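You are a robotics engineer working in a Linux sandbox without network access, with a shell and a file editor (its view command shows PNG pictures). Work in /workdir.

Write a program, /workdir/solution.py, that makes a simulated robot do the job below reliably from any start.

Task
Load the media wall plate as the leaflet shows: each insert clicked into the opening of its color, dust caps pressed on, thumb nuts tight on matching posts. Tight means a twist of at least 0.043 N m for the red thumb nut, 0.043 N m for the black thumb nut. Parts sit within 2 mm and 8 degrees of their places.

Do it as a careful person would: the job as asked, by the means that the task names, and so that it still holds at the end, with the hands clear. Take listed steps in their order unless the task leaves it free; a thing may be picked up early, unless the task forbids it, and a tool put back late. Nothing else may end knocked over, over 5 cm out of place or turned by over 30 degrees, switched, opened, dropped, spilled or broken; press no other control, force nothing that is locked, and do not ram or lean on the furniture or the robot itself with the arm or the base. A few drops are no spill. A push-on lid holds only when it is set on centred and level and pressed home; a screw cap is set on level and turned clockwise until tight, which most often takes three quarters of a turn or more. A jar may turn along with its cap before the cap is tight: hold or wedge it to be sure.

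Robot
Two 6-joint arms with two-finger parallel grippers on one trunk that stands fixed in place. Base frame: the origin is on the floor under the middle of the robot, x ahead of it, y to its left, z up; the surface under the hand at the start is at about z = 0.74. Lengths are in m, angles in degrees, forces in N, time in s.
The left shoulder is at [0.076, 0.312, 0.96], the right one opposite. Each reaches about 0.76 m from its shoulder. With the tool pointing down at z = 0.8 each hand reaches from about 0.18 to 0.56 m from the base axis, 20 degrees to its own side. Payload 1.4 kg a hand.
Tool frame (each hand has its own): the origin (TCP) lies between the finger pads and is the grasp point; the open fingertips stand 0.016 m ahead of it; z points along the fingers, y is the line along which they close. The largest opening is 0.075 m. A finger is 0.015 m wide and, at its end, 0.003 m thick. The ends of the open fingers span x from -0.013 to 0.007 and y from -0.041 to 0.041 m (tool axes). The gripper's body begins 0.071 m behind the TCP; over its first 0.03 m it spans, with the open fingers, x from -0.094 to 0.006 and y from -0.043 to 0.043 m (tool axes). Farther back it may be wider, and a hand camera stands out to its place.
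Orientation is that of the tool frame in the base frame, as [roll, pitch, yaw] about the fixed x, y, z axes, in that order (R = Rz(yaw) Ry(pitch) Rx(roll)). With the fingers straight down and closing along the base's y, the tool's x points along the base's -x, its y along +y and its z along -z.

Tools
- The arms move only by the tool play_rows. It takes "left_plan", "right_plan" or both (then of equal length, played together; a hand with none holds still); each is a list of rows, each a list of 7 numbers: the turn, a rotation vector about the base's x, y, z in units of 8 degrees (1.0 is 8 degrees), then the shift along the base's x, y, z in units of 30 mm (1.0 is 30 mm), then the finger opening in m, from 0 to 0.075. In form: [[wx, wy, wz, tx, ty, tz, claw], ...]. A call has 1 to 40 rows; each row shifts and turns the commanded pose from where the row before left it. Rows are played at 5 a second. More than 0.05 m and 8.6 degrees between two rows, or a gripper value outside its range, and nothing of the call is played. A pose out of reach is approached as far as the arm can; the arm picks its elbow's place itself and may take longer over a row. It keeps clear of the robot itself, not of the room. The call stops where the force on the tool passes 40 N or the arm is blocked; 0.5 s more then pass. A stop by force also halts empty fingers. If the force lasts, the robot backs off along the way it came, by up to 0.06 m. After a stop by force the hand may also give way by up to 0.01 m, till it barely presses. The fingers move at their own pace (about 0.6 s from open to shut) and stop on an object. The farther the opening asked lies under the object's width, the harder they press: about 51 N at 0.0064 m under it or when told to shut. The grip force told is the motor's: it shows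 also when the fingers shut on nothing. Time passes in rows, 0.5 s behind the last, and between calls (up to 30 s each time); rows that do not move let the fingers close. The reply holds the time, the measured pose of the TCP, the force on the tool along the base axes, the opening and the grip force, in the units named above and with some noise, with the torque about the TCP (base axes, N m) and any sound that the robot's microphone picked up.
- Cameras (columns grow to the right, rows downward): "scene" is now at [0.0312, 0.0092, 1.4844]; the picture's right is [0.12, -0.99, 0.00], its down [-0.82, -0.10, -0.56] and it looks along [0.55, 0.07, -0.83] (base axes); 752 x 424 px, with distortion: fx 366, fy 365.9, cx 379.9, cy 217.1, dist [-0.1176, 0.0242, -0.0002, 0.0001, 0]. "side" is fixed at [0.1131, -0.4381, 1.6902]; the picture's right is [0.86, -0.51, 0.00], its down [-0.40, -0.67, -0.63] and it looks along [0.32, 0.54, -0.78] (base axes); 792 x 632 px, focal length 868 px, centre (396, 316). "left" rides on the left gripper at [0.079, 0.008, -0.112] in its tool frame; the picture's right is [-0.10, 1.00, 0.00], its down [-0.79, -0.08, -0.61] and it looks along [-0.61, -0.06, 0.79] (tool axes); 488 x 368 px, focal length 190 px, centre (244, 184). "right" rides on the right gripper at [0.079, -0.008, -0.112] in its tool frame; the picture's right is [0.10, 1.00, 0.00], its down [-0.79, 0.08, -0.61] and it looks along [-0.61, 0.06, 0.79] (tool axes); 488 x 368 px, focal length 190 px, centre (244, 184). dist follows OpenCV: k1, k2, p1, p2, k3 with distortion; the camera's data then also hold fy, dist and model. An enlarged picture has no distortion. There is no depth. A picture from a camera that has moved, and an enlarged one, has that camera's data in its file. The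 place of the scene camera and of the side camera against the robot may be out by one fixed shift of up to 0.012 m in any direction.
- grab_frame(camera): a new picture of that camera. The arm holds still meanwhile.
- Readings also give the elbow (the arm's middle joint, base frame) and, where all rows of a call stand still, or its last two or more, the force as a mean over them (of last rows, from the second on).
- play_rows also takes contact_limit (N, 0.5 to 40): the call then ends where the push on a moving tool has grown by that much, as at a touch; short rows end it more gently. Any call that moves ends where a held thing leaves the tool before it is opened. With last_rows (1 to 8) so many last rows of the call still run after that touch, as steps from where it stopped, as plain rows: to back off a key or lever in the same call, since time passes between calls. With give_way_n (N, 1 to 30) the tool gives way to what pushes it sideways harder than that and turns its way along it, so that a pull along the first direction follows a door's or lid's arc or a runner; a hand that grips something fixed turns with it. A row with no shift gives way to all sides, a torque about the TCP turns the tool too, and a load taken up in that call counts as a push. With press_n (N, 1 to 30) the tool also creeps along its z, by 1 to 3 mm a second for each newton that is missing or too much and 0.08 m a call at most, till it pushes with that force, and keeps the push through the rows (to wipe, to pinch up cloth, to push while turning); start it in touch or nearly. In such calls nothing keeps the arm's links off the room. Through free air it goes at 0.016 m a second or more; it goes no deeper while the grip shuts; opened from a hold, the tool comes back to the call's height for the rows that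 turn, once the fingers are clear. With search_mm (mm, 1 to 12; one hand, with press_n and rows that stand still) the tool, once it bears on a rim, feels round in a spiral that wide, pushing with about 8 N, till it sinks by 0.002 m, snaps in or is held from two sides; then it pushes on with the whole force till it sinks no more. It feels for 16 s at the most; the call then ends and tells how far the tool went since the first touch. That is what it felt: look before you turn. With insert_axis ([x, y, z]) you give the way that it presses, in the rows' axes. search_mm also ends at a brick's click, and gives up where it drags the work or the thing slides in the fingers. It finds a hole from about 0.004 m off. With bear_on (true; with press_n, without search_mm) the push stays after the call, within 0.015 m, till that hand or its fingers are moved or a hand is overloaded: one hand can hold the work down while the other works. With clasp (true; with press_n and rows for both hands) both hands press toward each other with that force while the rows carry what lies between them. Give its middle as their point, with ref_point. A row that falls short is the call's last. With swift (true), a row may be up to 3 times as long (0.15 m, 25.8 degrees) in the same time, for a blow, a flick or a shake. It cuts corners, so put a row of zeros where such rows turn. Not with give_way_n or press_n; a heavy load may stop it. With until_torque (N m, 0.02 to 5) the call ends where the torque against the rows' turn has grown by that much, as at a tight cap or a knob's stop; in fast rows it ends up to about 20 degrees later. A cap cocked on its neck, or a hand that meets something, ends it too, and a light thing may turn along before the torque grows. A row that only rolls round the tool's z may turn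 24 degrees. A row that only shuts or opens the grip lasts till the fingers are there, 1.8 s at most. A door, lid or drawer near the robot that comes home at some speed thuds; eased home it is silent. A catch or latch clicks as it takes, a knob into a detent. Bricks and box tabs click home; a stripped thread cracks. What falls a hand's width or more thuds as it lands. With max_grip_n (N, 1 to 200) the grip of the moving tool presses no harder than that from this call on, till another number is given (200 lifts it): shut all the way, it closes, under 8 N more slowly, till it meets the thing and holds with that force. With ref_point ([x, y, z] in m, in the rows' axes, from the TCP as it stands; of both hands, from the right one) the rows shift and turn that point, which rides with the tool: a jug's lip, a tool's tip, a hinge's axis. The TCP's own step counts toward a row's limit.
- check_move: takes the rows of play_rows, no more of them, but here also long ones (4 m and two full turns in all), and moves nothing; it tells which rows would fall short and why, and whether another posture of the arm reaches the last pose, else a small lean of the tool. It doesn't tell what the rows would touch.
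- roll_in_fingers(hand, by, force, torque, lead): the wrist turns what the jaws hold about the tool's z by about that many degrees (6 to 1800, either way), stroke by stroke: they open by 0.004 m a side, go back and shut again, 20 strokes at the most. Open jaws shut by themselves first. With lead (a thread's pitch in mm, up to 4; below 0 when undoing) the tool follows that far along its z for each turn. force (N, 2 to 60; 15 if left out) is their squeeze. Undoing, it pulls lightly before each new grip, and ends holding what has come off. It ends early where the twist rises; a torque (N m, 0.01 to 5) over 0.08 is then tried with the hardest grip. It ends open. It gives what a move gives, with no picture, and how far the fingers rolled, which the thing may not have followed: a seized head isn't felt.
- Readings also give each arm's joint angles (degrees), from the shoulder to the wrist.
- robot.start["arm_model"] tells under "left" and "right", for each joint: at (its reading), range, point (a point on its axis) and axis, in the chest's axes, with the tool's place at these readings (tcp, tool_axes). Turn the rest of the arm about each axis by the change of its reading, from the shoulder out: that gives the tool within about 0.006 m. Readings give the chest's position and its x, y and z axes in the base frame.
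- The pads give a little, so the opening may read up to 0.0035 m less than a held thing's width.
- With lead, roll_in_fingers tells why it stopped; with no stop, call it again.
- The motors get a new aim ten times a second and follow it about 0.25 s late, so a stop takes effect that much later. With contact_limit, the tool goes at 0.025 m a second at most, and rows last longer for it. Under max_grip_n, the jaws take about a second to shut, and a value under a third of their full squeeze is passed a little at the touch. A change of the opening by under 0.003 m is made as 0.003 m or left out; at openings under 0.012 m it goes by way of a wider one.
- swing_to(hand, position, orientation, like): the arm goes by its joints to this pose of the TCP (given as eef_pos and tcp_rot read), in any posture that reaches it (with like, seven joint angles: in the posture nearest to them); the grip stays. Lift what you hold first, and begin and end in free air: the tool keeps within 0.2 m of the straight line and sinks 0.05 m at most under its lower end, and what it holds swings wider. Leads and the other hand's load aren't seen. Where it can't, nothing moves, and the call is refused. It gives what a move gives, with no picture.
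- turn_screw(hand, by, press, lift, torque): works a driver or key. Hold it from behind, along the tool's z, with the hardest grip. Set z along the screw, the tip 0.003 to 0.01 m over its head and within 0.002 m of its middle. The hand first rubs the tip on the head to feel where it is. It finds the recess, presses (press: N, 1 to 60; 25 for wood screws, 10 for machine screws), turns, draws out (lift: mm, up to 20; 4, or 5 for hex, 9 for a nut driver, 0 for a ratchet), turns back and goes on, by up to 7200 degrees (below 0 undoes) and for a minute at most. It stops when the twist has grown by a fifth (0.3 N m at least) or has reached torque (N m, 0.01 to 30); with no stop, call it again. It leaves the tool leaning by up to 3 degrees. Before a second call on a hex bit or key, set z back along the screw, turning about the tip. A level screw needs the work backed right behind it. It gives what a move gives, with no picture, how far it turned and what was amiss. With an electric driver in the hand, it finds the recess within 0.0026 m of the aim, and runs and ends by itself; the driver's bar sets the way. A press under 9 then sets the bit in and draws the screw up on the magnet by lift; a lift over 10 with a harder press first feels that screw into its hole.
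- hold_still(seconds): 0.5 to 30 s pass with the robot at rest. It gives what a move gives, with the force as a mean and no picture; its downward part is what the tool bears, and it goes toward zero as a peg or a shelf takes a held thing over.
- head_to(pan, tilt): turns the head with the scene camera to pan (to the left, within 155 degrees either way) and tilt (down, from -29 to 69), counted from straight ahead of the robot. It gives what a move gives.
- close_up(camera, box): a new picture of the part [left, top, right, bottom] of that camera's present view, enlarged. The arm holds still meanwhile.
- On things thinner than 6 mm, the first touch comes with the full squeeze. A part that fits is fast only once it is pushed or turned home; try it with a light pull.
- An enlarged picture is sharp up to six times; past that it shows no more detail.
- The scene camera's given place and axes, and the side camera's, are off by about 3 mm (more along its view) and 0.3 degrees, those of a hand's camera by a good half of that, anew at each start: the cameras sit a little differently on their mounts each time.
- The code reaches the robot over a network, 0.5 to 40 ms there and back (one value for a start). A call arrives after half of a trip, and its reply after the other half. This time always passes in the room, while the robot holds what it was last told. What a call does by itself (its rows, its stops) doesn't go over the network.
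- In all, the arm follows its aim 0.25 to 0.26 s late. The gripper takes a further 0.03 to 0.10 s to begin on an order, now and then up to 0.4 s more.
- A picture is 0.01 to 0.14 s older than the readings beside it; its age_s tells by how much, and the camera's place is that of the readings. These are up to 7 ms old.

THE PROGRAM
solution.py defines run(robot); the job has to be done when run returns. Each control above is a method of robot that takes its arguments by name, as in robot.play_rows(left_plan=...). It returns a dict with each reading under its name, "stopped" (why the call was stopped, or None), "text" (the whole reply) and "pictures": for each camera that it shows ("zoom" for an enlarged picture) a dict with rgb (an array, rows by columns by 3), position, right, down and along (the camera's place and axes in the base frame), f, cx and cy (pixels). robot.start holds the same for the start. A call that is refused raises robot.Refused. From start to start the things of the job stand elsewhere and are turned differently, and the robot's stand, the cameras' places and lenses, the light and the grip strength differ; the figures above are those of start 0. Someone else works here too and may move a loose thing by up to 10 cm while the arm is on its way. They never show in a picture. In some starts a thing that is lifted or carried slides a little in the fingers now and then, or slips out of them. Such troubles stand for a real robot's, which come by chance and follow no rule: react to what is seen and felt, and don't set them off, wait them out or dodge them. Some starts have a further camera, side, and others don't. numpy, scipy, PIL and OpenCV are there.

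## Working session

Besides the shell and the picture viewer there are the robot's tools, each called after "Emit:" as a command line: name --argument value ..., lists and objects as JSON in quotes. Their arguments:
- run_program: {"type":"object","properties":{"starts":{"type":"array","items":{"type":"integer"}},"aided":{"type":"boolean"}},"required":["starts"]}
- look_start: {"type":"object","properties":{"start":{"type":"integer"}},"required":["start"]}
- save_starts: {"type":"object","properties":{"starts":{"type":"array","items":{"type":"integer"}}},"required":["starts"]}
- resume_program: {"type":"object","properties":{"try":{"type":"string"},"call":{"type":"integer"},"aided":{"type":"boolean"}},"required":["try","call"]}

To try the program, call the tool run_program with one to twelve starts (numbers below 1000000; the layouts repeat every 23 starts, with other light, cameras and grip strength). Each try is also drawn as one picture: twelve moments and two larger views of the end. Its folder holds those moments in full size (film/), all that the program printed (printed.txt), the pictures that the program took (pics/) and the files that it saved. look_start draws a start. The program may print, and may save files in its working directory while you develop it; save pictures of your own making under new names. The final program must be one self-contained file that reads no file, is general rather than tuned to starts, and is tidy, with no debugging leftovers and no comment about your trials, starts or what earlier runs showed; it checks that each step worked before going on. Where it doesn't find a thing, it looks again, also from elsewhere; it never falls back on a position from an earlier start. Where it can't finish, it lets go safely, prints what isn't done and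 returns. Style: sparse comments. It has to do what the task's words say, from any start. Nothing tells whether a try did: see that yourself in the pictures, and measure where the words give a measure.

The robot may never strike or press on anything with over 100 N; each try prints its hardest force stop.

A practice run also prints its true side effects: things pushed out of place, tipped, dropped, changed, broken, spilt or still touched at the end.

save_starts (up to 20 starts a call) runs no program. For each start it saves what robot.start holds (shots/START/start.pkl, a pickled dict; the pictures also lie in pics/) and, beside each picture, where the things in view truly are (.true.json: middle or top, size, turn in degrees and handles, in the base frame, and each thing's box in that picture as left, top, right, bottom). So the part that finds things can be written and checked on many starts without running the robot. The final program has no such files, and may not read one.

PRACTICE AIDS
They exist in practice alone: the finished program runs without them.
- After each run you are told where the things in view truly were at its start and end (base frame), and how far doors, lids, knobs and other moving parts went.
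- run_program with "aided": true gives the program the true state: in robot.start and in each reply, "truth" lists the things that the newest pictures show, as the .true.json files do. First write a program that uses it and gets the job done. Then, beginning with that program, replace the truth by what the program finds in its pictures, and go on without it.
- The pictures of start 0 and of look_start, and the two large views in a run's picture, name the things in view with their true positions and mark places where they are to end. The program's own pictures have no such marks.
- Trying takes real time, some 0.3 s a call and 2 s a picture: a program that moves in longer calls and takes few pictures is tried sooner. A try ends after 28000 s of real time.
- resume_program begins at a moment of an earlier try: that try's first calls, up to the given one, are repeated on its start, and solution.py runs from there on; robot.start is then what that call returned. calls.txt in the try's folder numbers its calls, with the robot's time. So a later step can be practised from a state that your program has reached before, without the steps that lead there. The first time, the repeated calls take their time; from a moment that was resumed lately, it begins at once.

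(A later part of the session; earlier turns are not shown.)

View /tmp/m.png

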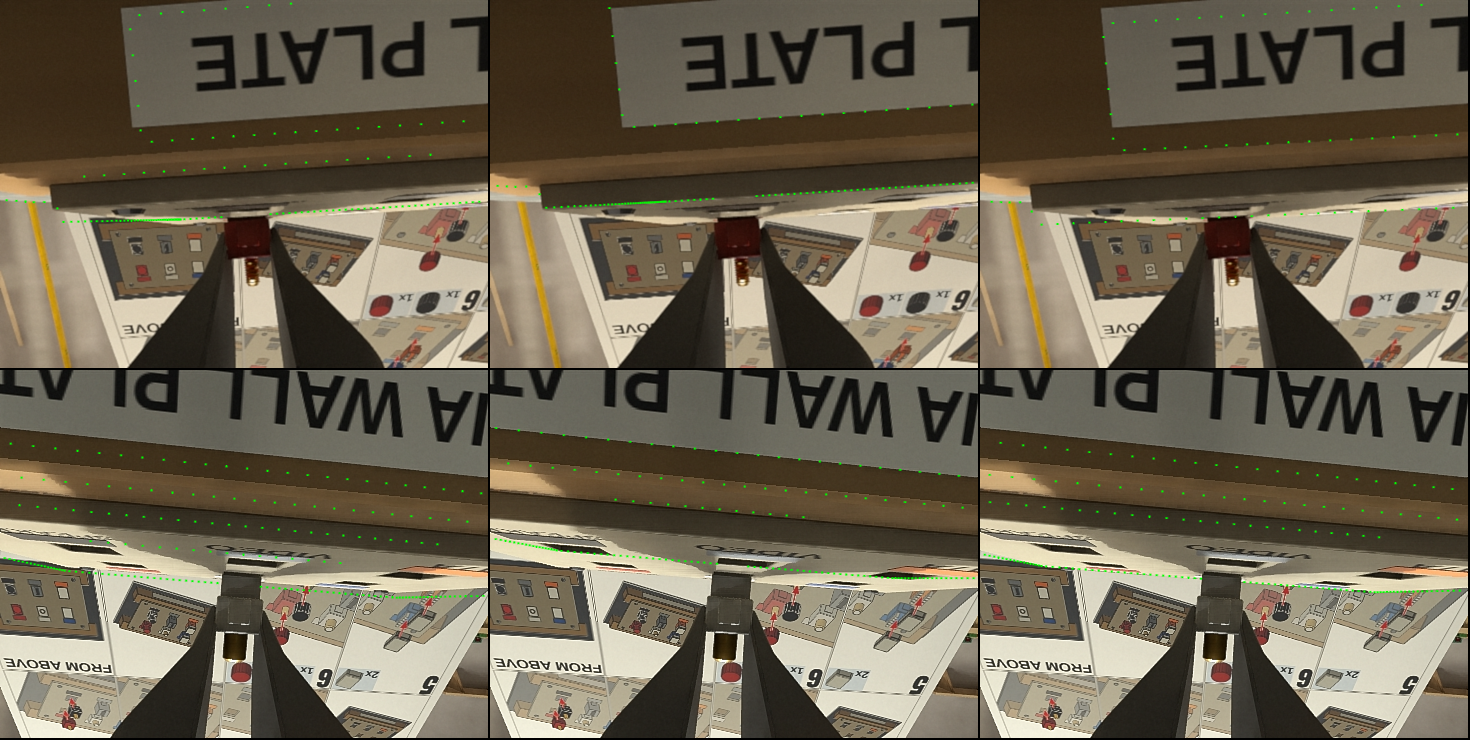

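```bash
cd /workdir && wc -l src/*.py && ls runs | tail -5
```

```text
   112 src/a_kin.py
   175 src/b_shapes.py
   104 src/c_things.py
   299 src/d_vision.py
   225 src/e_arm.py
   266 src/f_world.py
   163 src/g_plan.py
   577 src/h_job.py
  1921 total
030_start6
030_start7
031_start0
031_start1
031_start2
```

```bash
cd /workdir && cat src/h_job.py
```

```text
# ---------------------------------------------------------------- the job

TILES = [(x, y, 0.75) for x in (0.58, 0.36) for y in (0.35, 0.03, -0.29)]
CALIBRATION = (((-0.08, 0.1, 0.16), -70, 10), ((-0.04, 0.05, 0.12), -20, 25), ((-0.08, 0, 0.13), 15, 20),
               ((-0.15, 0.03, 0.09), -10, 50), ((-0.03, 0.2, 0.11), -45, 25))
PUSHES = (10, 14, 17, 20, 23, 26, 29, 32, 36, 42)
NUT_OPENING, TIGHT = 0.033, 0.115
SETBACKS = (0.0008, 0.0026, -0.0008, 0.0016, 0, 0.0038)


def across(T):
    """The way up from a grasp that keeps the part between the fingers."""
    return unit(Z - T[2, 1] * T[:3, 1])


class Job:
    def __init__(self, robot):
        self.robot, self.world, self.rng = robot, World(), np.random.default_rng(0)
        self.arms = [Arm(robot, hand) for hand in HANDS]
        self.lens, self.scene_camera, self.tiles = None, None, []
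        JOB.append(self)  #dbg

    # ------------------------------------------------------------ moving

    def travel(self, arm, T):
        """Move up, across and down to T, no higher than need be."""
        for other in self.arms:
            if other is not arm:
                self.park(other)
        arm.parked, others = False, self.world.others(arm.part)
        points, margins = hand_points(round(1000 * arm.gap), round(1000 * max(arm.gap, arm.claw)))
        if arm.part:
            points = np.vstack([points, apply(arm.held, arm.part.model.at[::6])])
        cloud = points, np.r_[margins, np.zeros(len(points) - len(margins))] + 0.008

        def above(S, floor):
            return raised(S, max(0, floor - apply(S, points)[:, 2].min()))

        home = tool_pose((0.35, 0.25 * arm.side, 0.92), 0, 10)
        for floor, via in ((0, []), (0.775, []), (0.8, []), (0.835, []), (0.87, []), (0.87, [home])):
            stops, path = [arm.joints(above(S, floor)) for S in (arm.tool(), *via, T)], []
            for a, b in zip(stops, stops[1:]):
                steps = np.linspace(0, np.pi, 3 + int(np.abs(b - a).max() / 5))
                path += [above(arm.tool(a + (b - a) * (1 - np.cos(s)) / 2), floor) for s in steps]
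            if room(np.array(path), cloud, others).min() > 1:
                break
        if path[0][2, 3] > arm.tool()[2, 3] + 0.002:
            arm.line(path[0], 0.02, still=0)
        if not arm.in_step:
            arm.swing(arm.q)
        arm.follow(arm.joints(path[1:]))
        if path[-1][2, 3] > T[2, 3] + 0.002:
            arm.line(T, 0.02)
        if np.abs(arm.q - arm.joints(T)).max() > 4:
            arm.in_step = False
            say('short', arm.q, arm.joints(T))  #dbg
            raise Trouble('the arm fell short')

    def park(self, arm):
        if not arm.parked:
            T = tool_pose((0.2, 0.47 * arm.side, 0.97), 50 * arm.side, 0)
            arm.claw = OPEN
            if self.world.holder is not None:
                self.travel(arm, T)
            arm.swing(arm.joints(T))
            arm.parked = True

    # ------------------------------------------------------------ seeing

    def scene(self, point, width, white=(255, 255, 255)):
        return View(zoom(self.robot, 'scene', self.lens, camera_of(self.lens), point, width), self.scene_camera, white)

    def survey(self):
        """Find the holder, the boards, the leaflet and all loose parts with the head's camera."""
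        world = self.world
        for arm in self.arms:
            self.park(arm)
        if self.lens is None:
            self.robot.head_to(pan=0, tilt=55)
            self.lens = self.robot.grab_frame(camera='scene')['pictures']['scene']
            self.scene_camera = camera_of(self.lens)
        overview = self.scene((0.62, 0.03, 0.76), 1.15)
        found = world.scan(overview, world.holder_model, PLATE_TOP, (0.45, 0.6), 1)
        if not found:
            raise Trouble('the wall plate was not found')
        T, close = found[0], self.scene(found[0][:3, 3], 0.32)
        for reach in (10, 4):
            T = fit([close], world.holder_model, T, spread_of((0.3, 0.3, 3), 15 if world.holder is None else np.array([9, 9, 0.3])), (), reach)
        white = world.white(close, T)
        if world.holder is None:
            overview.camera = self.scene_camera = raised(self.scene_camera, PLATE_TOP - T[2, 3])
        world.move_holder(pose(rot(Z, np.degrees(np.arctan2(T[1, 0], T[0, 0]))), (*T[:2, 3], PLATE_TOP)))
        near = [p.last_seen - 0.07 * X for p in world.parts if not p.seated and p.last_seen is not None and p.last_seen[0] < 0.42]
        self.tiles = [self.scene(point, 0.4, white) for point in TILES + near]
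        world.boards = [fit(self.tiles, world.board_model, T, spread_of((0.1, 0.1, 2), np.array([4, 4, 0.5])), (), 6)
                        for T in world.scan(overview, world.board_model, BOARD_TOP, (0.45, 0.6), 2)]
        world.leaflet = next(iter(world.scan(overview, world.leaflet_model, TABLE, (0.72,), 1)), world.leaflet)
        world.find_parts(self.tiles, [part for part in world.parts if not part.seated])
        log_survey(self)  #dbg

    def calibrate(self, arm):
        """Learn the arm's errors from how its camera sees the plate."""
        world, sightings, whites = self.world, [], []
        for offset, yaw, tilt in CALIBRATION:
            point = world.holder[:3, 3]
            T = tool_pose(point + np.array(offset) * [1, arm.side, 1], yaw * arm.side, tilt)
            poses = np.array([shifted(T, np.array([-0.6, 0.8 * arm.side, 0]) * back) for back in np.arange(0, 0.25, 0.01)])
            self.travel(arm, poses[np.maximum(strain(arm, poses), 0.1).argmin()])
            if not sightings:
                arm.find_fingers()
            view = arm.look(point, 0.29)
            score, T = locate(view, world.holder_model, world.holder, 100, spread_of(5, 20), arm.body(), (-4, 0, 4), (0.9, 0.95, 1, 1.05, 1.1))
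            say('cal', arm.hand, round(score, 2), gap_of(world.holder, T))  #dbg
            if score > 0.45:
                sightings.append((arm.q, world.holder @ inv(T) @ view.camera))
                whites.append(world.white(view, T))
                arm.calibrate(sightings)
        if len(sightings) < 3:
            raise Trouble(f'the {arm.hand} camera did not find the plate')
        arm.white = np.median(whites, axis=0)
        say('   offsets', arm.offsets, arm.base * 1000, 'residual', arm.residual, 'white', arm.white)  #dbg

    def vantage(self, arm, point, like=None, axis=None):
        """Bring the hand's camera to where it has a clear view of a point and what is round it. Tells whether it could."""
        T = np.array([tool_pose(point, yaw, tilt) @ pose(None, (0.004, 0, -back))
                      for yaw in range(-180, 180, 15) for tilt in range(-30, 45, 10) for back in (0.05, 0.07, 0.09)])
        T = T[strain(arm, T) < NEVER]
        points, margins = hand_points(75, 75)
        T = T[room(T, (points, margins + 0.012), self.world.others()) > 1]
        if not len(T):
            return False
        eyes = T[:, :3, :3] @ EYE + T[:, :3, 3]
        sight = eyes - point
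        distance = np.linalg.norm(sight, axis=1)
        ring = point + 0.012 * np.array([0 * X, X, Y, -X, -Y])
        cost = strain(arm, T) + 2 * np.mean([~in_sight(eyes, p, self.world.fixtures()) for p in ring], axis=0)
        cost += ((np.degrees(np.arcsin(sight[:, 2] / distance)) - 52) / 30) ** 2 + 5 * distance + 0.15 * self.rng.random(len(T))
        if like is not None:
            cost += 0.25 * np.linalg.norm(T[:, :3, :3] - like[:3, :3], axis=(1, 2))
        if axis is not None:
            cost += 4 * np.maximum(0.55 - np.abs(sight @ axis) / distance, 0)
        arm.claw = OPEN
        self.travel(arm, T[cost.argmin()])
        return True

    def registered(self, arm, point):
        """A wide view from the hand, its camera put right by the holder or else a board that it shows."""
        view, world, anchored = arm.look(point, 0.22), self.world, False
        for i, (model, T) in enumerate([(world.holder_model, world.holder)] + [(world.board_model, T) for T in world.boards]):
            others = [o for o in world.others() if o[1] is not T] + arm.body()
            if len(view.outline(model, T, others)[0]) > 0.12 * len(model.at):
                origin = pose(None, point)
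                group = Group([(model, T)], origin)
                spread = spread_of((0.1, 0.1, 2), np.array([4, 4, 0.5])) if anchored else spread_of((0.7, 0.7, 2), 4)
                score, seen = locate(view, group, origin, 0.012 * view.scale(point), spread, others)
                say('   register', i, round(score, 2), gap_of(origin, seen)); show(view, [(group, seen)], 'register', others)  #dbg
                if score < 0.3:
                    raise Trouble('things are not where they stood')
                if anchored:
                    world.boards[i - 1] = seen @ inv(origin) @ T
                else:
                    view.camera, anchored = origin @ inv(seen) @ view.camera, True
        return view

    def inspect(self, arm, part, like=None):
        """See from close by how the part lies."""
        world, point, sure = self.world, part.middle(), False
        if self.vantage(arm, point, like, None if part.is_insert else part.pose[:3, 2]):
            wide = self.registered(arm, point)
            correction = wide.camera @ inv(arm.tool() @ arm.mount)
            view = arm.look(point, 0.1)
            view.camera = correction @ view.camera
            found = world.recognise(view, part, point, arm.body(), slack=0.004)
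            show(view, [(part.model, T) for _, T in found[:1]], 'inspect', world.others(part) + arm.body())  #dbg
            evidence, T = found[0] if found else (0, None)
            sure = world.credible(view, part, evidence, T, arm.body())
            if not sure:
                view, (evidence, T) = wide, world.search([wide], part, arm.body())
                sure = world.credible(view, part, evidence, T, arm.body())
            say('   inspect', [round(e) for e, _ in found[:5]], round(evidence), sure, T is not None and gap_of(part.pose, T), T is not None and versus_truth(self, part, T))  #dbg
        if not sure:
            part.not_at.append(point)
            raise Trouble('it is not where it was seen')
        part.odds = np.clip(part.odds, -40, 40) * round(T[:3, 2] @ part.pose[:3, 2])
        part.odds += 100 * part.is_nut * (world.started(part, T) - world.started(part, T @ part.flip))
        part.weigh_ends(view, T, world.others(part) + arm.body())
        if not part.is_insert: say('   odds %.0f' % part.odds)  #dbg
        part.pose = world.settled(part, part.likelier(T))
        part.last_seen = part.middle()

    def find(self, part):
        """Look for a part with the head's camera, then with the hands' cameras behind and beside things."""
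        world, part.odds = self.world, 0.0
        self.survey()
        hideouts = [apply(T, (x, 0.075, -0.004)) for T in world.boards for x in (-0.055, 0.055)]
        hideouts += [apply(world.holder, p) for p in ((-0.06, 0.1, -0.03), (0.06, 0.1, -0.03), (0.125, 0, -0.03), (-0.125, 0, -0.03), (0, 0, 0.01))]
        kin = [p.middle() for p in world.parts if p.pose is not None and (p.is_nut or p.has_rods) == (part.is_nut or part.has_rods) and not p.seated]
        near = np.mean(kin or hideouts, axis=0) if part.last_seen is None else part.last_seen
        for point in sorted(hideouts + [near], key=lambda p: np.linalg.norm(p - near)):
            arm = self.nearer(point)
            if part.pose is None and self.vantage(arm, point):
                evidence, T = world.search([self.registered(arm, point)], part, arm.body())
                say('   sweep', 1000 * point, round(evidence))  #dbg
                part.pose = world.settled(part, T) if evidence > 30 else None
        if part.pose is None:
            part.not_at = []
            raise Trouble('it was not found')

    def nearer(self, point):
        return self.arms[int(point[1] < 0)]

    def sight(self, arm, part, T, reach, spread, others=(), trust=1.0):
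        """The part's pose as the hand's camera sees it. Its distance, which a picture tells poorly, is trusted only in part."""
        middle, others = part.middle(T), [*others, *arm.body()]
        view = arm.look(middle, 2.7 * (part.model.radius + reach))
        found = [locate(view, part.model, T, r * view.scale(middle), spread, others) for r in (reach, reach / 4)]
        evidence, score, seen = max(((view.evidence(part.model, H, others), s, H) for s, H in found), key=lambda f: f[0])
        part.weigh_ends(view, seen, others)
        ray = unit(part.middle(seen) - view.eye)
        say('   sight', round(score, 2), round(evidence), '' if part.is_insert else 'odds %.0f' % part.odds, gap_of(pose(arm.tool()[:3, :3], middle), pose(seen[:3, :3] @ T[:3, :3].T @ arm.tool()[:3, :3], part.middle(seen))), 'depth %.1f' % (1000 * (part.middle(seen) - middle) @ ray)); show(view, [(part.model, seen)], 'sight', others)  #dbg
        if score < 0.22 or score < 0.33 and evidence < 15:
            raise Trouble('it is not where it should be')
        return shifted(seen, (trust * (0.7 if part.is_insert else 0.4) - 1) * ((part.middle(seen) - middle) @ ray) * ray)

    def sight_held(self, arm, others=()):
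        part, T = arm.part, arm.tool() @ arm.held
        axes = np.kron(np.eye(2), arm.tool()[:3, :3])
        spread = axes @ spread_of((0.7, 2, 0.7), np.array([2, 1, 2])) @ axes.T
        sunk = part.has_rods and others and apply(T, part.model.points)[:, 2].min() < others[0][1][2, 3] + 0.001
        seen = self.sight(arm, part, T, 0.006, spread, others, 0 if sunk else 1)
        arm.held = inv(arm.tool()) @ seen

    def sight_holder(self, arm, T, point, reach=0.005):
        """The holder's pose as the hand's camera sees it, T being the expected one."""
        world, origin = self.world, pose(None, point)
        seated = [(p.model, T @ inv(world.holder) @ p.pose) for p in world.parts if p.seated]
        group = Group([(world.holder_model, T), *seated], origin)
        others = arm.body() + ([(arm.part.model, arm.tool() @ arm.held)] if arm.part else [])
        view = arm.look(point - 0.01 * Z, 0.19)
        ray, spread = unit(point - view.eye), spread_of(0.7, 2)
        if ray[2] > -0.22:  # Seen edge-on, the plate does not show its distance.
            spread[3:, 3:] -= 0.999 * spread[3, 3] * np.outer(ray, ray)
        score, seen = locate(view, group, origin, reach * view.scale(point), spread, others)
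        say('   holder', round(score, 2), gap_of(origin, seen)); show(view, [(group, seen)], 'holder', others)  #dbg
        if score < 0.35:
            raise Trouble('the plate is not where it stood')
        return seen @ inv(origin) @ T

    # ------------------------------------------------------------ taking and leaving

    def take(self, part, grasp):
        arm, G, T = grasp.arm, grasp.tool, part.pose
        up, others = across(T @ G), self.world.others(part)
        arm.claw = min(OPEN, grasp.width + 2 * grasp.spare + 0.001)
        self.travel(arm, shifted(T @ G, 0.03 * up))
< truncated lines 258-308 >
...p = (0.003 + 2 * within) * arm.arc(point)
            short = (point + up - apply(arm.tool() @ arm.held, tip))[2]
            if short > 0.002:
                arm.rock(short, point)
            elif turn == 0:
                arm.line(shifted(goal, up + 0.001 * Z) @ inv(arm.held), 0.005, learn=False)
            arm.settle(shifted(goal, up) @ inv(arm.held), point + up, 0.8 * within, 0.002, 1.5)
            arm.brace(point)
            holder = self.sight_holder(arm, holder, point)
            if turn < 2:
                self.sight_held(arm, self.on_holder(holder))
            error = apply(arm.tool() @ arm.held, tip) - apply(shifted(holder @ place, offset), tip)
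            miss = np.linalg.norm(error - error[2] * arm.arc(point))
            say('   align', 1000 * (error - error[2] * arm.arc(point)), 'over %.1f' % (1000 * error[2]), gap_of(holder @ place, arm.tool() @ arm.held)[:3], arm.force, truth_of(self, arm.part))  #dbg
            if miss < within * (1 + 0.2 * turn) and abs(error[2] - up[2]) < 0.0035:
                break
        return holder, error[2]

    def on_holder(self, holder):
        world = self.world
        return [(world.holder_model, holder)] + [(p.model, holder @ inv(world.holder) @ p.pose) for p in world.parts if p.seated]

    def height_over(self, arm, holder, place):
        """How far the held part stands over its seat, and the holder's pose."""
        if arm.clicked:
            return 0, holder
        holder = self.sight_holder(arm, holder, (holder @ place)[:3, 3])
        self.sight_held(arm, self.on_holder(holder))
        say('   over seat', gap_of(holder @ place, arm.tool() @ arm.held), arm.force, truth_of(self, arm.part))  #dbg
        off = (inv(holder @ place) @ arm.tool() @ arm.held)[:3, 3]
        return off[2] if np.linalg.norm(off[:2]) < 0.005 else max(off[2], arm.part.rim), holder

    def lower(self, arm, holder, place, height, enough, within, setback):
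        """Lower the held part past the height at which it meets an edge. Gives its height over the seat, and the holder's pose."""
        part = arm.part
        holder, over = self.align(arm, holder, place, height, within, setback)
        arm.rock(-over - 0.004, (arm.tool() @ arm.held)[:3, 3])
        over, holder = self.height_over(arm, holder, place)
        if over < enough - 0.001:
            return over, holder
        point = apply(arm.tool() @ arm.held, -height * part.is_insert * Z)
        arm.stir(point, 0.3 if part.is_cap else 0.5, over - enough + 0.002, 10 if part.is_insert and over < part.rim - 0.0005 else 6)
        return self.height_over(arm, holder, place)

    def set_in(self, arm, seat):
        """Set the held part in as far as it goes without force. Gives its height over the seat, and the holder's pose."""
        part, holder = arm.part, self.world.holder
        place, tip = inv(holder) @ seat, max(part.rim, -part.model.low[2])
        T = seat @ inv(arm.held)
        self.travel(arm, raised(T, max(tip + 0.03, PLATE_TOP + 0.055 - apply(T, EYE)[2])))
        part.last_seen = part.middle(seat)
        holder, over = self.sight_holder(arm, holder, seat[:3, 3], 0.012), 1
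        for setback in SETBACKS:
            say('   attempt', 1000 * setback, round(arm.reply['t']))  #dbg
            if part.has_rods and over > tip - 0.004:
                over, holder = self.lower(arm, holder, place, tip - 0.002, tip - 0.001, 0.0012, 0)
            if not part.has_rods or part.entered < over < tip - 0.002:
                over, holder = self.lower(arm, holder, place, part.rim - 0.0005, part.entered, 0.0005, setback)
            if over < part.entered:
                return over, holder
        raise Trouble('it did not go in')

    def can_press(self, arm):
        """Whether the wrist can bear a push in this grip, and the fingertips stay off the plate."""
        lowest = apply(inv(arm.held), hand_model(round(1000 * arm.gap)).points)[:, 2].min()
        say('   can press: lever %.0f lowest %.1f' % (1000 * lever(arm.tool()), 1000 * lowest))  #dbg
        return lever(arm.tool()) < LONGEST_LEVER + 0.01 and (arm.part.is_cap or lowest > 0.001)

    def press(self, arm, holder, place):
        """Push the held part down, harder each time, till it clicks. Gives its height over the seat."""
        part, q = arm.part, arm.q
        rest, point = q + arm.lag.mean(0), part.middle(arm.tool() @ arm.held)
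        arm.grip(0, 200 if part.is_insert else 20)
        for i, force in enumerate(PUSHES):
            if arm.clicked or arm.gap < 0.005:
                break
            low, top = (rest + arm.load(q, point, rot(Z, 140 * i) @ X * (i > 1) - f * Z) for f in (4, force))
            with contextlib.suppress(Trouble):
                arm.play([low, (low + top) / 2, top, top, low, low], swift=True)
            say('   push', force, arm.clicked, gap_of(holder @ place, arm.tool() @ arm.held), arm.force)  #dbg
        arm.play([arm.q] * 2)
        part.presses += 1
        over = self.height_over(arm, holder, place)[0]
        part.seated = over < 0.0005 and part.presses > 3
        return over

    def widest_sweep(self, part):
        """The arm and the tool poses of the widest clockwise sweep round a nut on its post."""
        centre, others, found = apply(self.world.seat(part), 0.0095 * Z), self.world.others(part), []
        for arm, tilt in itertools.product(self.arms, range(25, 56, 5)):
            T = np.array([tool_pose(centre, yaw, tilt) @ pose(None, -PAD + [-0.002, 0, 0.0015]) for yaw in range(150, -151, -5)])
            q, _, joint = arm.solve(T)
            good = (q[:, 2] > STRETCHED + 3) & (joint > 8) & (room(T, hand_points(15, 32), others) > 1.3)
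            for free, run in itertools.groupby(range(len(T)), good.__getitem__):
                run = list(run)
                if free and len(run) > 5:
                    spare = max(len(run) - 22, 0) // 2
                    found.append((min(len(run), 22) - 0.006 * tilt ** 2, arm, T[run[spare:len(run) - spare]]))
        if not found:
            raise Trouble('there is no room to turn it')
        return max(found, key=lambda f: f[0])[1:]

    def nut_height(self, arm, part, holder, place):
        """How far the nut stands over its seat, and the holder's pose."""
        holder = self.sight_holder(arm, holder, (holder @ place)[:3, 3])
        seat, others = holder @ place, self.on_holder(holder) + arm.body()
        view = arm.look(part.middle(seat), 0.06)
        fits = [fit([view], part.model, raised(seat, h), spread_of(0.7, np.array([0.4, 0.4, 2])), others, 10) for h in (0, 0.002, 0.004, 0.006)]
        evidence, T = max(((view.evidence(part.model, T, others), T) for T in fits), key=lambda f: f[0])
        say('   nut', round(evidence), gap_of(seat, T), truth_of(self, part)); show(view, [(part.model, T)], 'nut', others)  #dbg
        if evidence < 15:
            raise Trouble('it is not on its post')
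        return (inv(seat) @ T)[2, 3], holder

    def stroke(self, arm, sweep, legs, squeeze):
        """Grip the nut, turn it along the sweep till it stops, and let go. Gives the twists read on the way, and the steps made."""
        axis, twists, steps = apply(sweep[0], PAD), [], 0
        log = [1000 * (apply(arm.tool(), PAD) - axis)]  #dbg
        with contextlib.suppress(Trouble):
            arm.grip(0, squeeze)
            for leg in np.array_split(arm.joints(sweep[1:]), legs):
                if 0.012 < arm.gap < 0.0165 and max(twists, default=0) < 1.5 * TIGHT:
                    arm.follow([q + arm.load(q, axis, -Z) for q in leg], learn=False)
                    steps += len(leg)
                    twists += [arm.torque[2]] * (0.012 < arm.gap < 0.0165)
                    log.append(1000 * (apply(arm.tool(), PAD) - apply(sweep[steps], PAD)))  #dbg
        say('   stroke', squeeze, np.round(100 * np.array(twists)), 'gap %.1f' % (1000 * arm.gap), *log, round(arm.reply['t']))  #dbg
        arm.claw = NUT_OPENING
        arm.play([arm.aim, arm.q])
        if not arm.in_step:
            self.travel(arm, raised(sweep[steps], 0.03))
            arm.line(sweep[steps], 0.008)
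        return twists, steps

    def screw(self, part):
        """Turn a nut that sits on its post, stroke by stroke, till it is down and bears the twist at which the fingers slip."""
        world, seen = self.world, []
        arm, tools = self.widest_sweep(part)
        place, seat, steps = inv(world.holder) @ world.seat(part), world.seat(part)[:3, 3], len(tools) - 1
        say('   strokes', arm.hand, desc(tools[0]), desc(tools[-1]), arm.lag.ravel())  #dbg
        arm.claw = NUT_OPENING
        for i in (0, steps // 2, steps):  # The arm's error changes along the sweep.
            self.travel(arm, raised(tools[i], 0.03))
            seen.append(self.sight_holder(arm, world.holder, seat, 0.012))
        holder, errors = seen[0], np.array([(T @ place - seen[0] @ place)[:3, 3] for T in seen])
        tools[:, :3, 3] += np.vander(np.linspace(0, 1, len(tools)), 3) @ np.polyfit((0, 0.5, 1), errors, 2)
        heights, twists, trim, squeeze, tight = [0.006], [], np.zeros(3), 18, False
        for stroke in range(1600 // len(tools)):
            offset = (holder @ place)[:3, 3] - seat + 0.7 * max(heights[-1], 0) * Z
            if stroke == 0:
                arm.line(shifted(tools[-1], offset), 0.008)
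            arm.follow(arm.joints([shifted(T, offset + trim) for T in tools[steps::-1]]), still=3, learn=False)
            trim -= 0.6 * (apply(arm.tool(), PAD) - apply(tools[0], PAD) - offset)
            if np.abs(trim).max() > 0.009:
                arm.in_step = False
                break
            if stroke % 4 == 0 or tight:
                over, holder = self.nut_height(arm, part, holder, place)
                heights.append(over)
                if tight and over < 0.0012:
                    part.seated, part.pose = True, world.seat(part)
                    break
                if len(heights) > 5 and over > max(heights[-5] - 0.0008, 0.002):
                    raise Trouble('it does not run on its thread')
                squeeze = 18 if over > 0.002 else min(max(30, squeeze + 8 * (over < 0.001)), 60)
            offset = (holder @ place)[:3, 3] - seat + 0.7 * max(heights[-1], 0) * Z
            sweep = [shifted(T, offset) for T in tools]
            if np.linalg.norm(apply(arm.tool(), PAD) - apply(sweep[0], PAD)) < 0.003:
                felt, steps = self.stroke(arm, sweep, 1 if heights[-1] > 0.002 else 3, squeeze)
                twists += felt
                tight = len(twists) > 4 and np.median(twists[-5:]) > TIGHT
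            else:
                say('   stroke 0 [] skipped', 1000 * (apply(arm.tool(), PAD) - apply(sweep[0], PAD)), 1000 * trim)  #dbg
                steps = 0
            if steps < 5:
                steps = 5
                arm.follow(arm.joints(sweep[1:6]), still=0, learn=False)
        self.lift(arm, 0.04)

    def step(self, part, shunned):
        """Bring the part one move nearer to being mounted."""
        world = self.world
        if part.pose is None:
            self.find(part)
        elif part.is_nut and world.started(part, part.pose):
            return self.screw(part)
        planner = Planner(world, self.arms, part)
        grasp = planner.grasp(shunned)
        if grasp:
            self.inspect(grasp.arm, part, part.pose @ grasp.tool)
        else:
            self.inspect(self.nearer(part.middle()), part)
        started = world.started(part, part.pose)
        if started and part.is_nut:
            return self.screw(part)
        grasp = (planner.grasp(shunned) if started or len(shunned) < 3 else None) or planner.pinch(self.rng, shunned)
        if grasp is None:
            raise Trouble('the fingers cannot get at it')
        arm = grasp.arm
        say('   grasp', arm.hand, desc(part.pose @ grasp.tool), 'w %.1f spare %.0f cost %.2f' % (1000 * grasp.width, 1000 * grasp.spare, grasp.cost), 'exact' if grasp.exact else planner.pinched, 'started' * started)  #dbg
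        shunned.append(part.pose @ grasp.tool)
        self.take(part, grasp._replace(tool=raised(grasp.tool, 0.001 * started)))
        if started and grasp.exact:
            holder = self.sight_holder(arm, world.holder, part.middle(), 0.01)
            over = self.press(arm, holder, inv(world.holder) @ world.seat(part))
            if over < 0.003:
                return self.release(arm, raised(world.seat(part), over))
        self.lift(arm)
        self.sight_held(arm)
        arm.held = part.likelier(arm.held)
        shunned.clear()
        T, is_seat = planner.destination(arm, arm.held, arm.gap, grasp.exact)
        say('   to', desc(T @ inv(arm.held)), 1000 * part.middle(T), is_seat)  #dbg
        if not is_seat:
            return self.put_down(arm, T)
        over, holder = self.set_in(arm, T)
        if not (part.is_nut or arm.clicked) and self.can_press(arm):
            over = self.press(arm, holder, inv(world.holder) @ T)
        if over > part.entered:
            raise Trouble('it did not go in')
        self.release(arm, raised(T, over))

    def recover(self):
        """After trouble: leave what is held on the table, and get the hands clear."""
        for arm in self.arms:
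            try:
                if arm.part:
                    arm.rest()
                    arm.part.last_seen = np.r_[apply(arm.tool(), PAD)[:2], TABLE + 0.01]
                if arm.part and arm.gap > 0.003 and not arm.clicked:
                    self.lift(arm)
                    self.put_down(arm, Planner(self.world, self.arms, arm.part).destination(arm, arm.held, arm.gap, False)[0])
                elif not arm.parked:
                    if arm.part and arm.clicked:
                        arm.part.seated = True
                    arm.part = None
                    arm.grip(max(arm.claw, arm.gap + 0.011))
                    self.lift(arm, 0.04)
            except Trouble:
                arm.part = None

    def mount(self, part):
        shunned, troubles = [], 0
        for _ in range(20):
            say(part.name, round(check_time(self.robot.hold_still(seconds=0.5))))  #dbg
            try:
                self.step(part, shunned)
            except Trouble as trouble:
                say('   TROUBLE', trouble)  #dbg
                troubles += 1
                if troubles % 3 == 0 and part.pose is not None:
                    part.not_at.append(part.middle())
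                self.recover()
                part.pose = self.world.seat(part) if part.seated else None
            if part.seated or troubles > 6:
                return


def run(robot):
    job = Job(robot)
    job.survey()
    for arm in job.arms:
        job.calibrate(arm)
    for part in job.world.parts:
        if skip(job, part): continue  #dbg
        if part.home[0] is None or part.home[0].seated:
            job.mount(part)
    for arm in job.arms:
        job.park(arm)
    print('not done:', [part.name for part in job.world.parts if not part.seated])
```

```bash
cd /workdir && sed -n 208,280p src/h_job.py
```

```text
            part.not_at = []
            raise Trouble('it was not found')

    def nearer(self, point):
        return self.arms[int(point[1] < 0)]

    def sight(self, arm, part, T, reach, spread, others=(), trust=1.0):
        """The part's pose as the hand's camera sees it. Its distance, which a picture tells poorly, is trusted only in part."""
        middle, others = part.middle(T), [*others, *arm.body()]
        view = arm.look(middle, 2.7 * (part.model.radius + reach))
        found = [locate(view, part.model, T, r * view.scale(middle), spread, others) for r in (reach, reach / 4)]
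        evidence, score, seen = max(((view.evidence(part.model, H, others), s, H) for s, H in found), key=lambda f: f[0])
        part.weigh_ends(view, seen, others)
        ray = unit(part.middle(seen) - view.eye)
        say('   sight', round(score, 2), round(evidence), '' if part.is_insert else 'odds %.0f' % part.odds, gap_of(pose(arm.tool()[:3, :3], middle), pose(seen[:3, :3] @ T[:3, :3].T @ arm.tool()[:3, :3], part.middle(seen))), 'depth %.1f' % (1000 * (part.middle(seen) - middle) @ ray)); show(view, [(part.model, seen)], 'sight', others)  #dbg
        if score < 0.22 or score < 0.33 and evidence < 15:
            raise Trouble('it is not where it should be')
        return shifted(seen, (trust * (0.7 if part.is_insert else 0.4) - 1) * ((part.middle(seen) - middle) @ ray) * ray)

    def sight_held(self, arm, others=()):
        part, T = arm.part, arm.tool() @ arm.held
        axes = np.kron(np.eye(2), arm.tool()[:3, :3])
        spread = axes @ spread_of((0.7, 2, 0.7), np.array([2, 1, 2])) @ axes.T
        sunk = part.has_rods and others and apply(T, part.model.points)[:, 2].min() < others[0][1][2, 3] + 0.001
        seen = self.sight(arm, part, T, 0.006, spread, others, 0 if sunk else 1)
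        arm.held = inv(arm.tool()) @ seen

    def sight_holder(self, arm, T, point, reach=0.005):
        """The holder's pose as the hand's camera sees it, T being the expected one."""
        world, origin = self.world, pose(None, point)
        seated = [(p.model, T @ inv(world.holder) @ p.pose) for p in world.parts if p.seated]
        group = Group([(world.holder_model, T), *seated], origin)
        others = arm.body() + ([(arm.part.model, arm.tool() @ arm.held)] if arm.part else [])
        view = arm.look(point - 0.01 * Z, 0.19)
        ray, spread = unit(point - view.eye), spread_of(0.7, 2)
        if ray[2] > -0.22:  # Seen edge-on, the plate does not show its distance.
            spread[3:, 3:] -= 0.999 * spread[3, 3] * np.outer(ray, ray)
        score, seen = locate(view, group, origin, reach * view.scale(point), spread, others)
        say('   holder', round(score, 2), gap_of(origin, seen)); show(view, [(group, seen)], 'holder', others)  #dbg
        if score < 0.35:
            raise Trouble('the plate is not where it stood')
        return seen @ inv(origin) @ T

    # ------------------------------------------------------------ taking and leaving

    def take(self, part, grasp):
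        arm, G, T = grasp.arm, grasp.tool, part.pose
        up, others = across(T @ G), self.world.others(part)
        arm.claw = min(OPEN, grasp.width + 2 * grasp.spare + 0.001)
        self.travel(arm, shifted(T @ G, 0.03 * up))
        for height, reach in ((0.014, 0.01), (0.003, 0.005), (0, 0.003)):
            camera = arm.tool() @ arm.mount
            if in_sight(apply(T, part.model.spot), camera[:3, 3], others).mean() > 0.3:
                seen = self.sight(arm, part, T, reach, spread_of((0.7, 0.7, 2), 3), others)
            else:
                seen = camera @ inv(self.registered(arm, part.middle()).camera) @ part.pose
            others, T = [(model, shifted(S, part.middle(seen) - part.middle(T))) for model, S in others], seen
            goal = shifted(T @ G, height * up)
            if height:
                arm.line(goal, 0.005, learn=height > 0.01)
            arm.settle(goal, apply(goal, PAD), 0.0008, 0.002 if height else 0.0008, 2, 2)
        miss = gap_of(T @ G @ pose(None, PAD), arm.tool() @ pose(None, PAD))
        arm.grip(0, 15 if not (part.is_insert and grasp.exact) else 200 if grasp.width < 0.025 else 25)
        say('   gripped', miss, 'gap %.1f of %.1f' % (1000 * arm.gap, 1000 * grasp.width), arm.force)  #dbg
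        if arm.gap < 0.4 * grasp.width:
            raise Trouble('the fingers missed it')
        arm.part, arm.clicked = part, False
        arm.held = pose(None, PAD) @ twist(np.r_[np.radians(-miss[:3]), -miss[3:] / 1000] * [0, 1, 0, 1, 0, 1]) @ pose(None, -PAD) @ inv(G)

    def lift(self, arm, height=0.03):
        arm.line(raised(arm.tool(), height), 0.007, learn=False)

    def release(self, arm, T):
```

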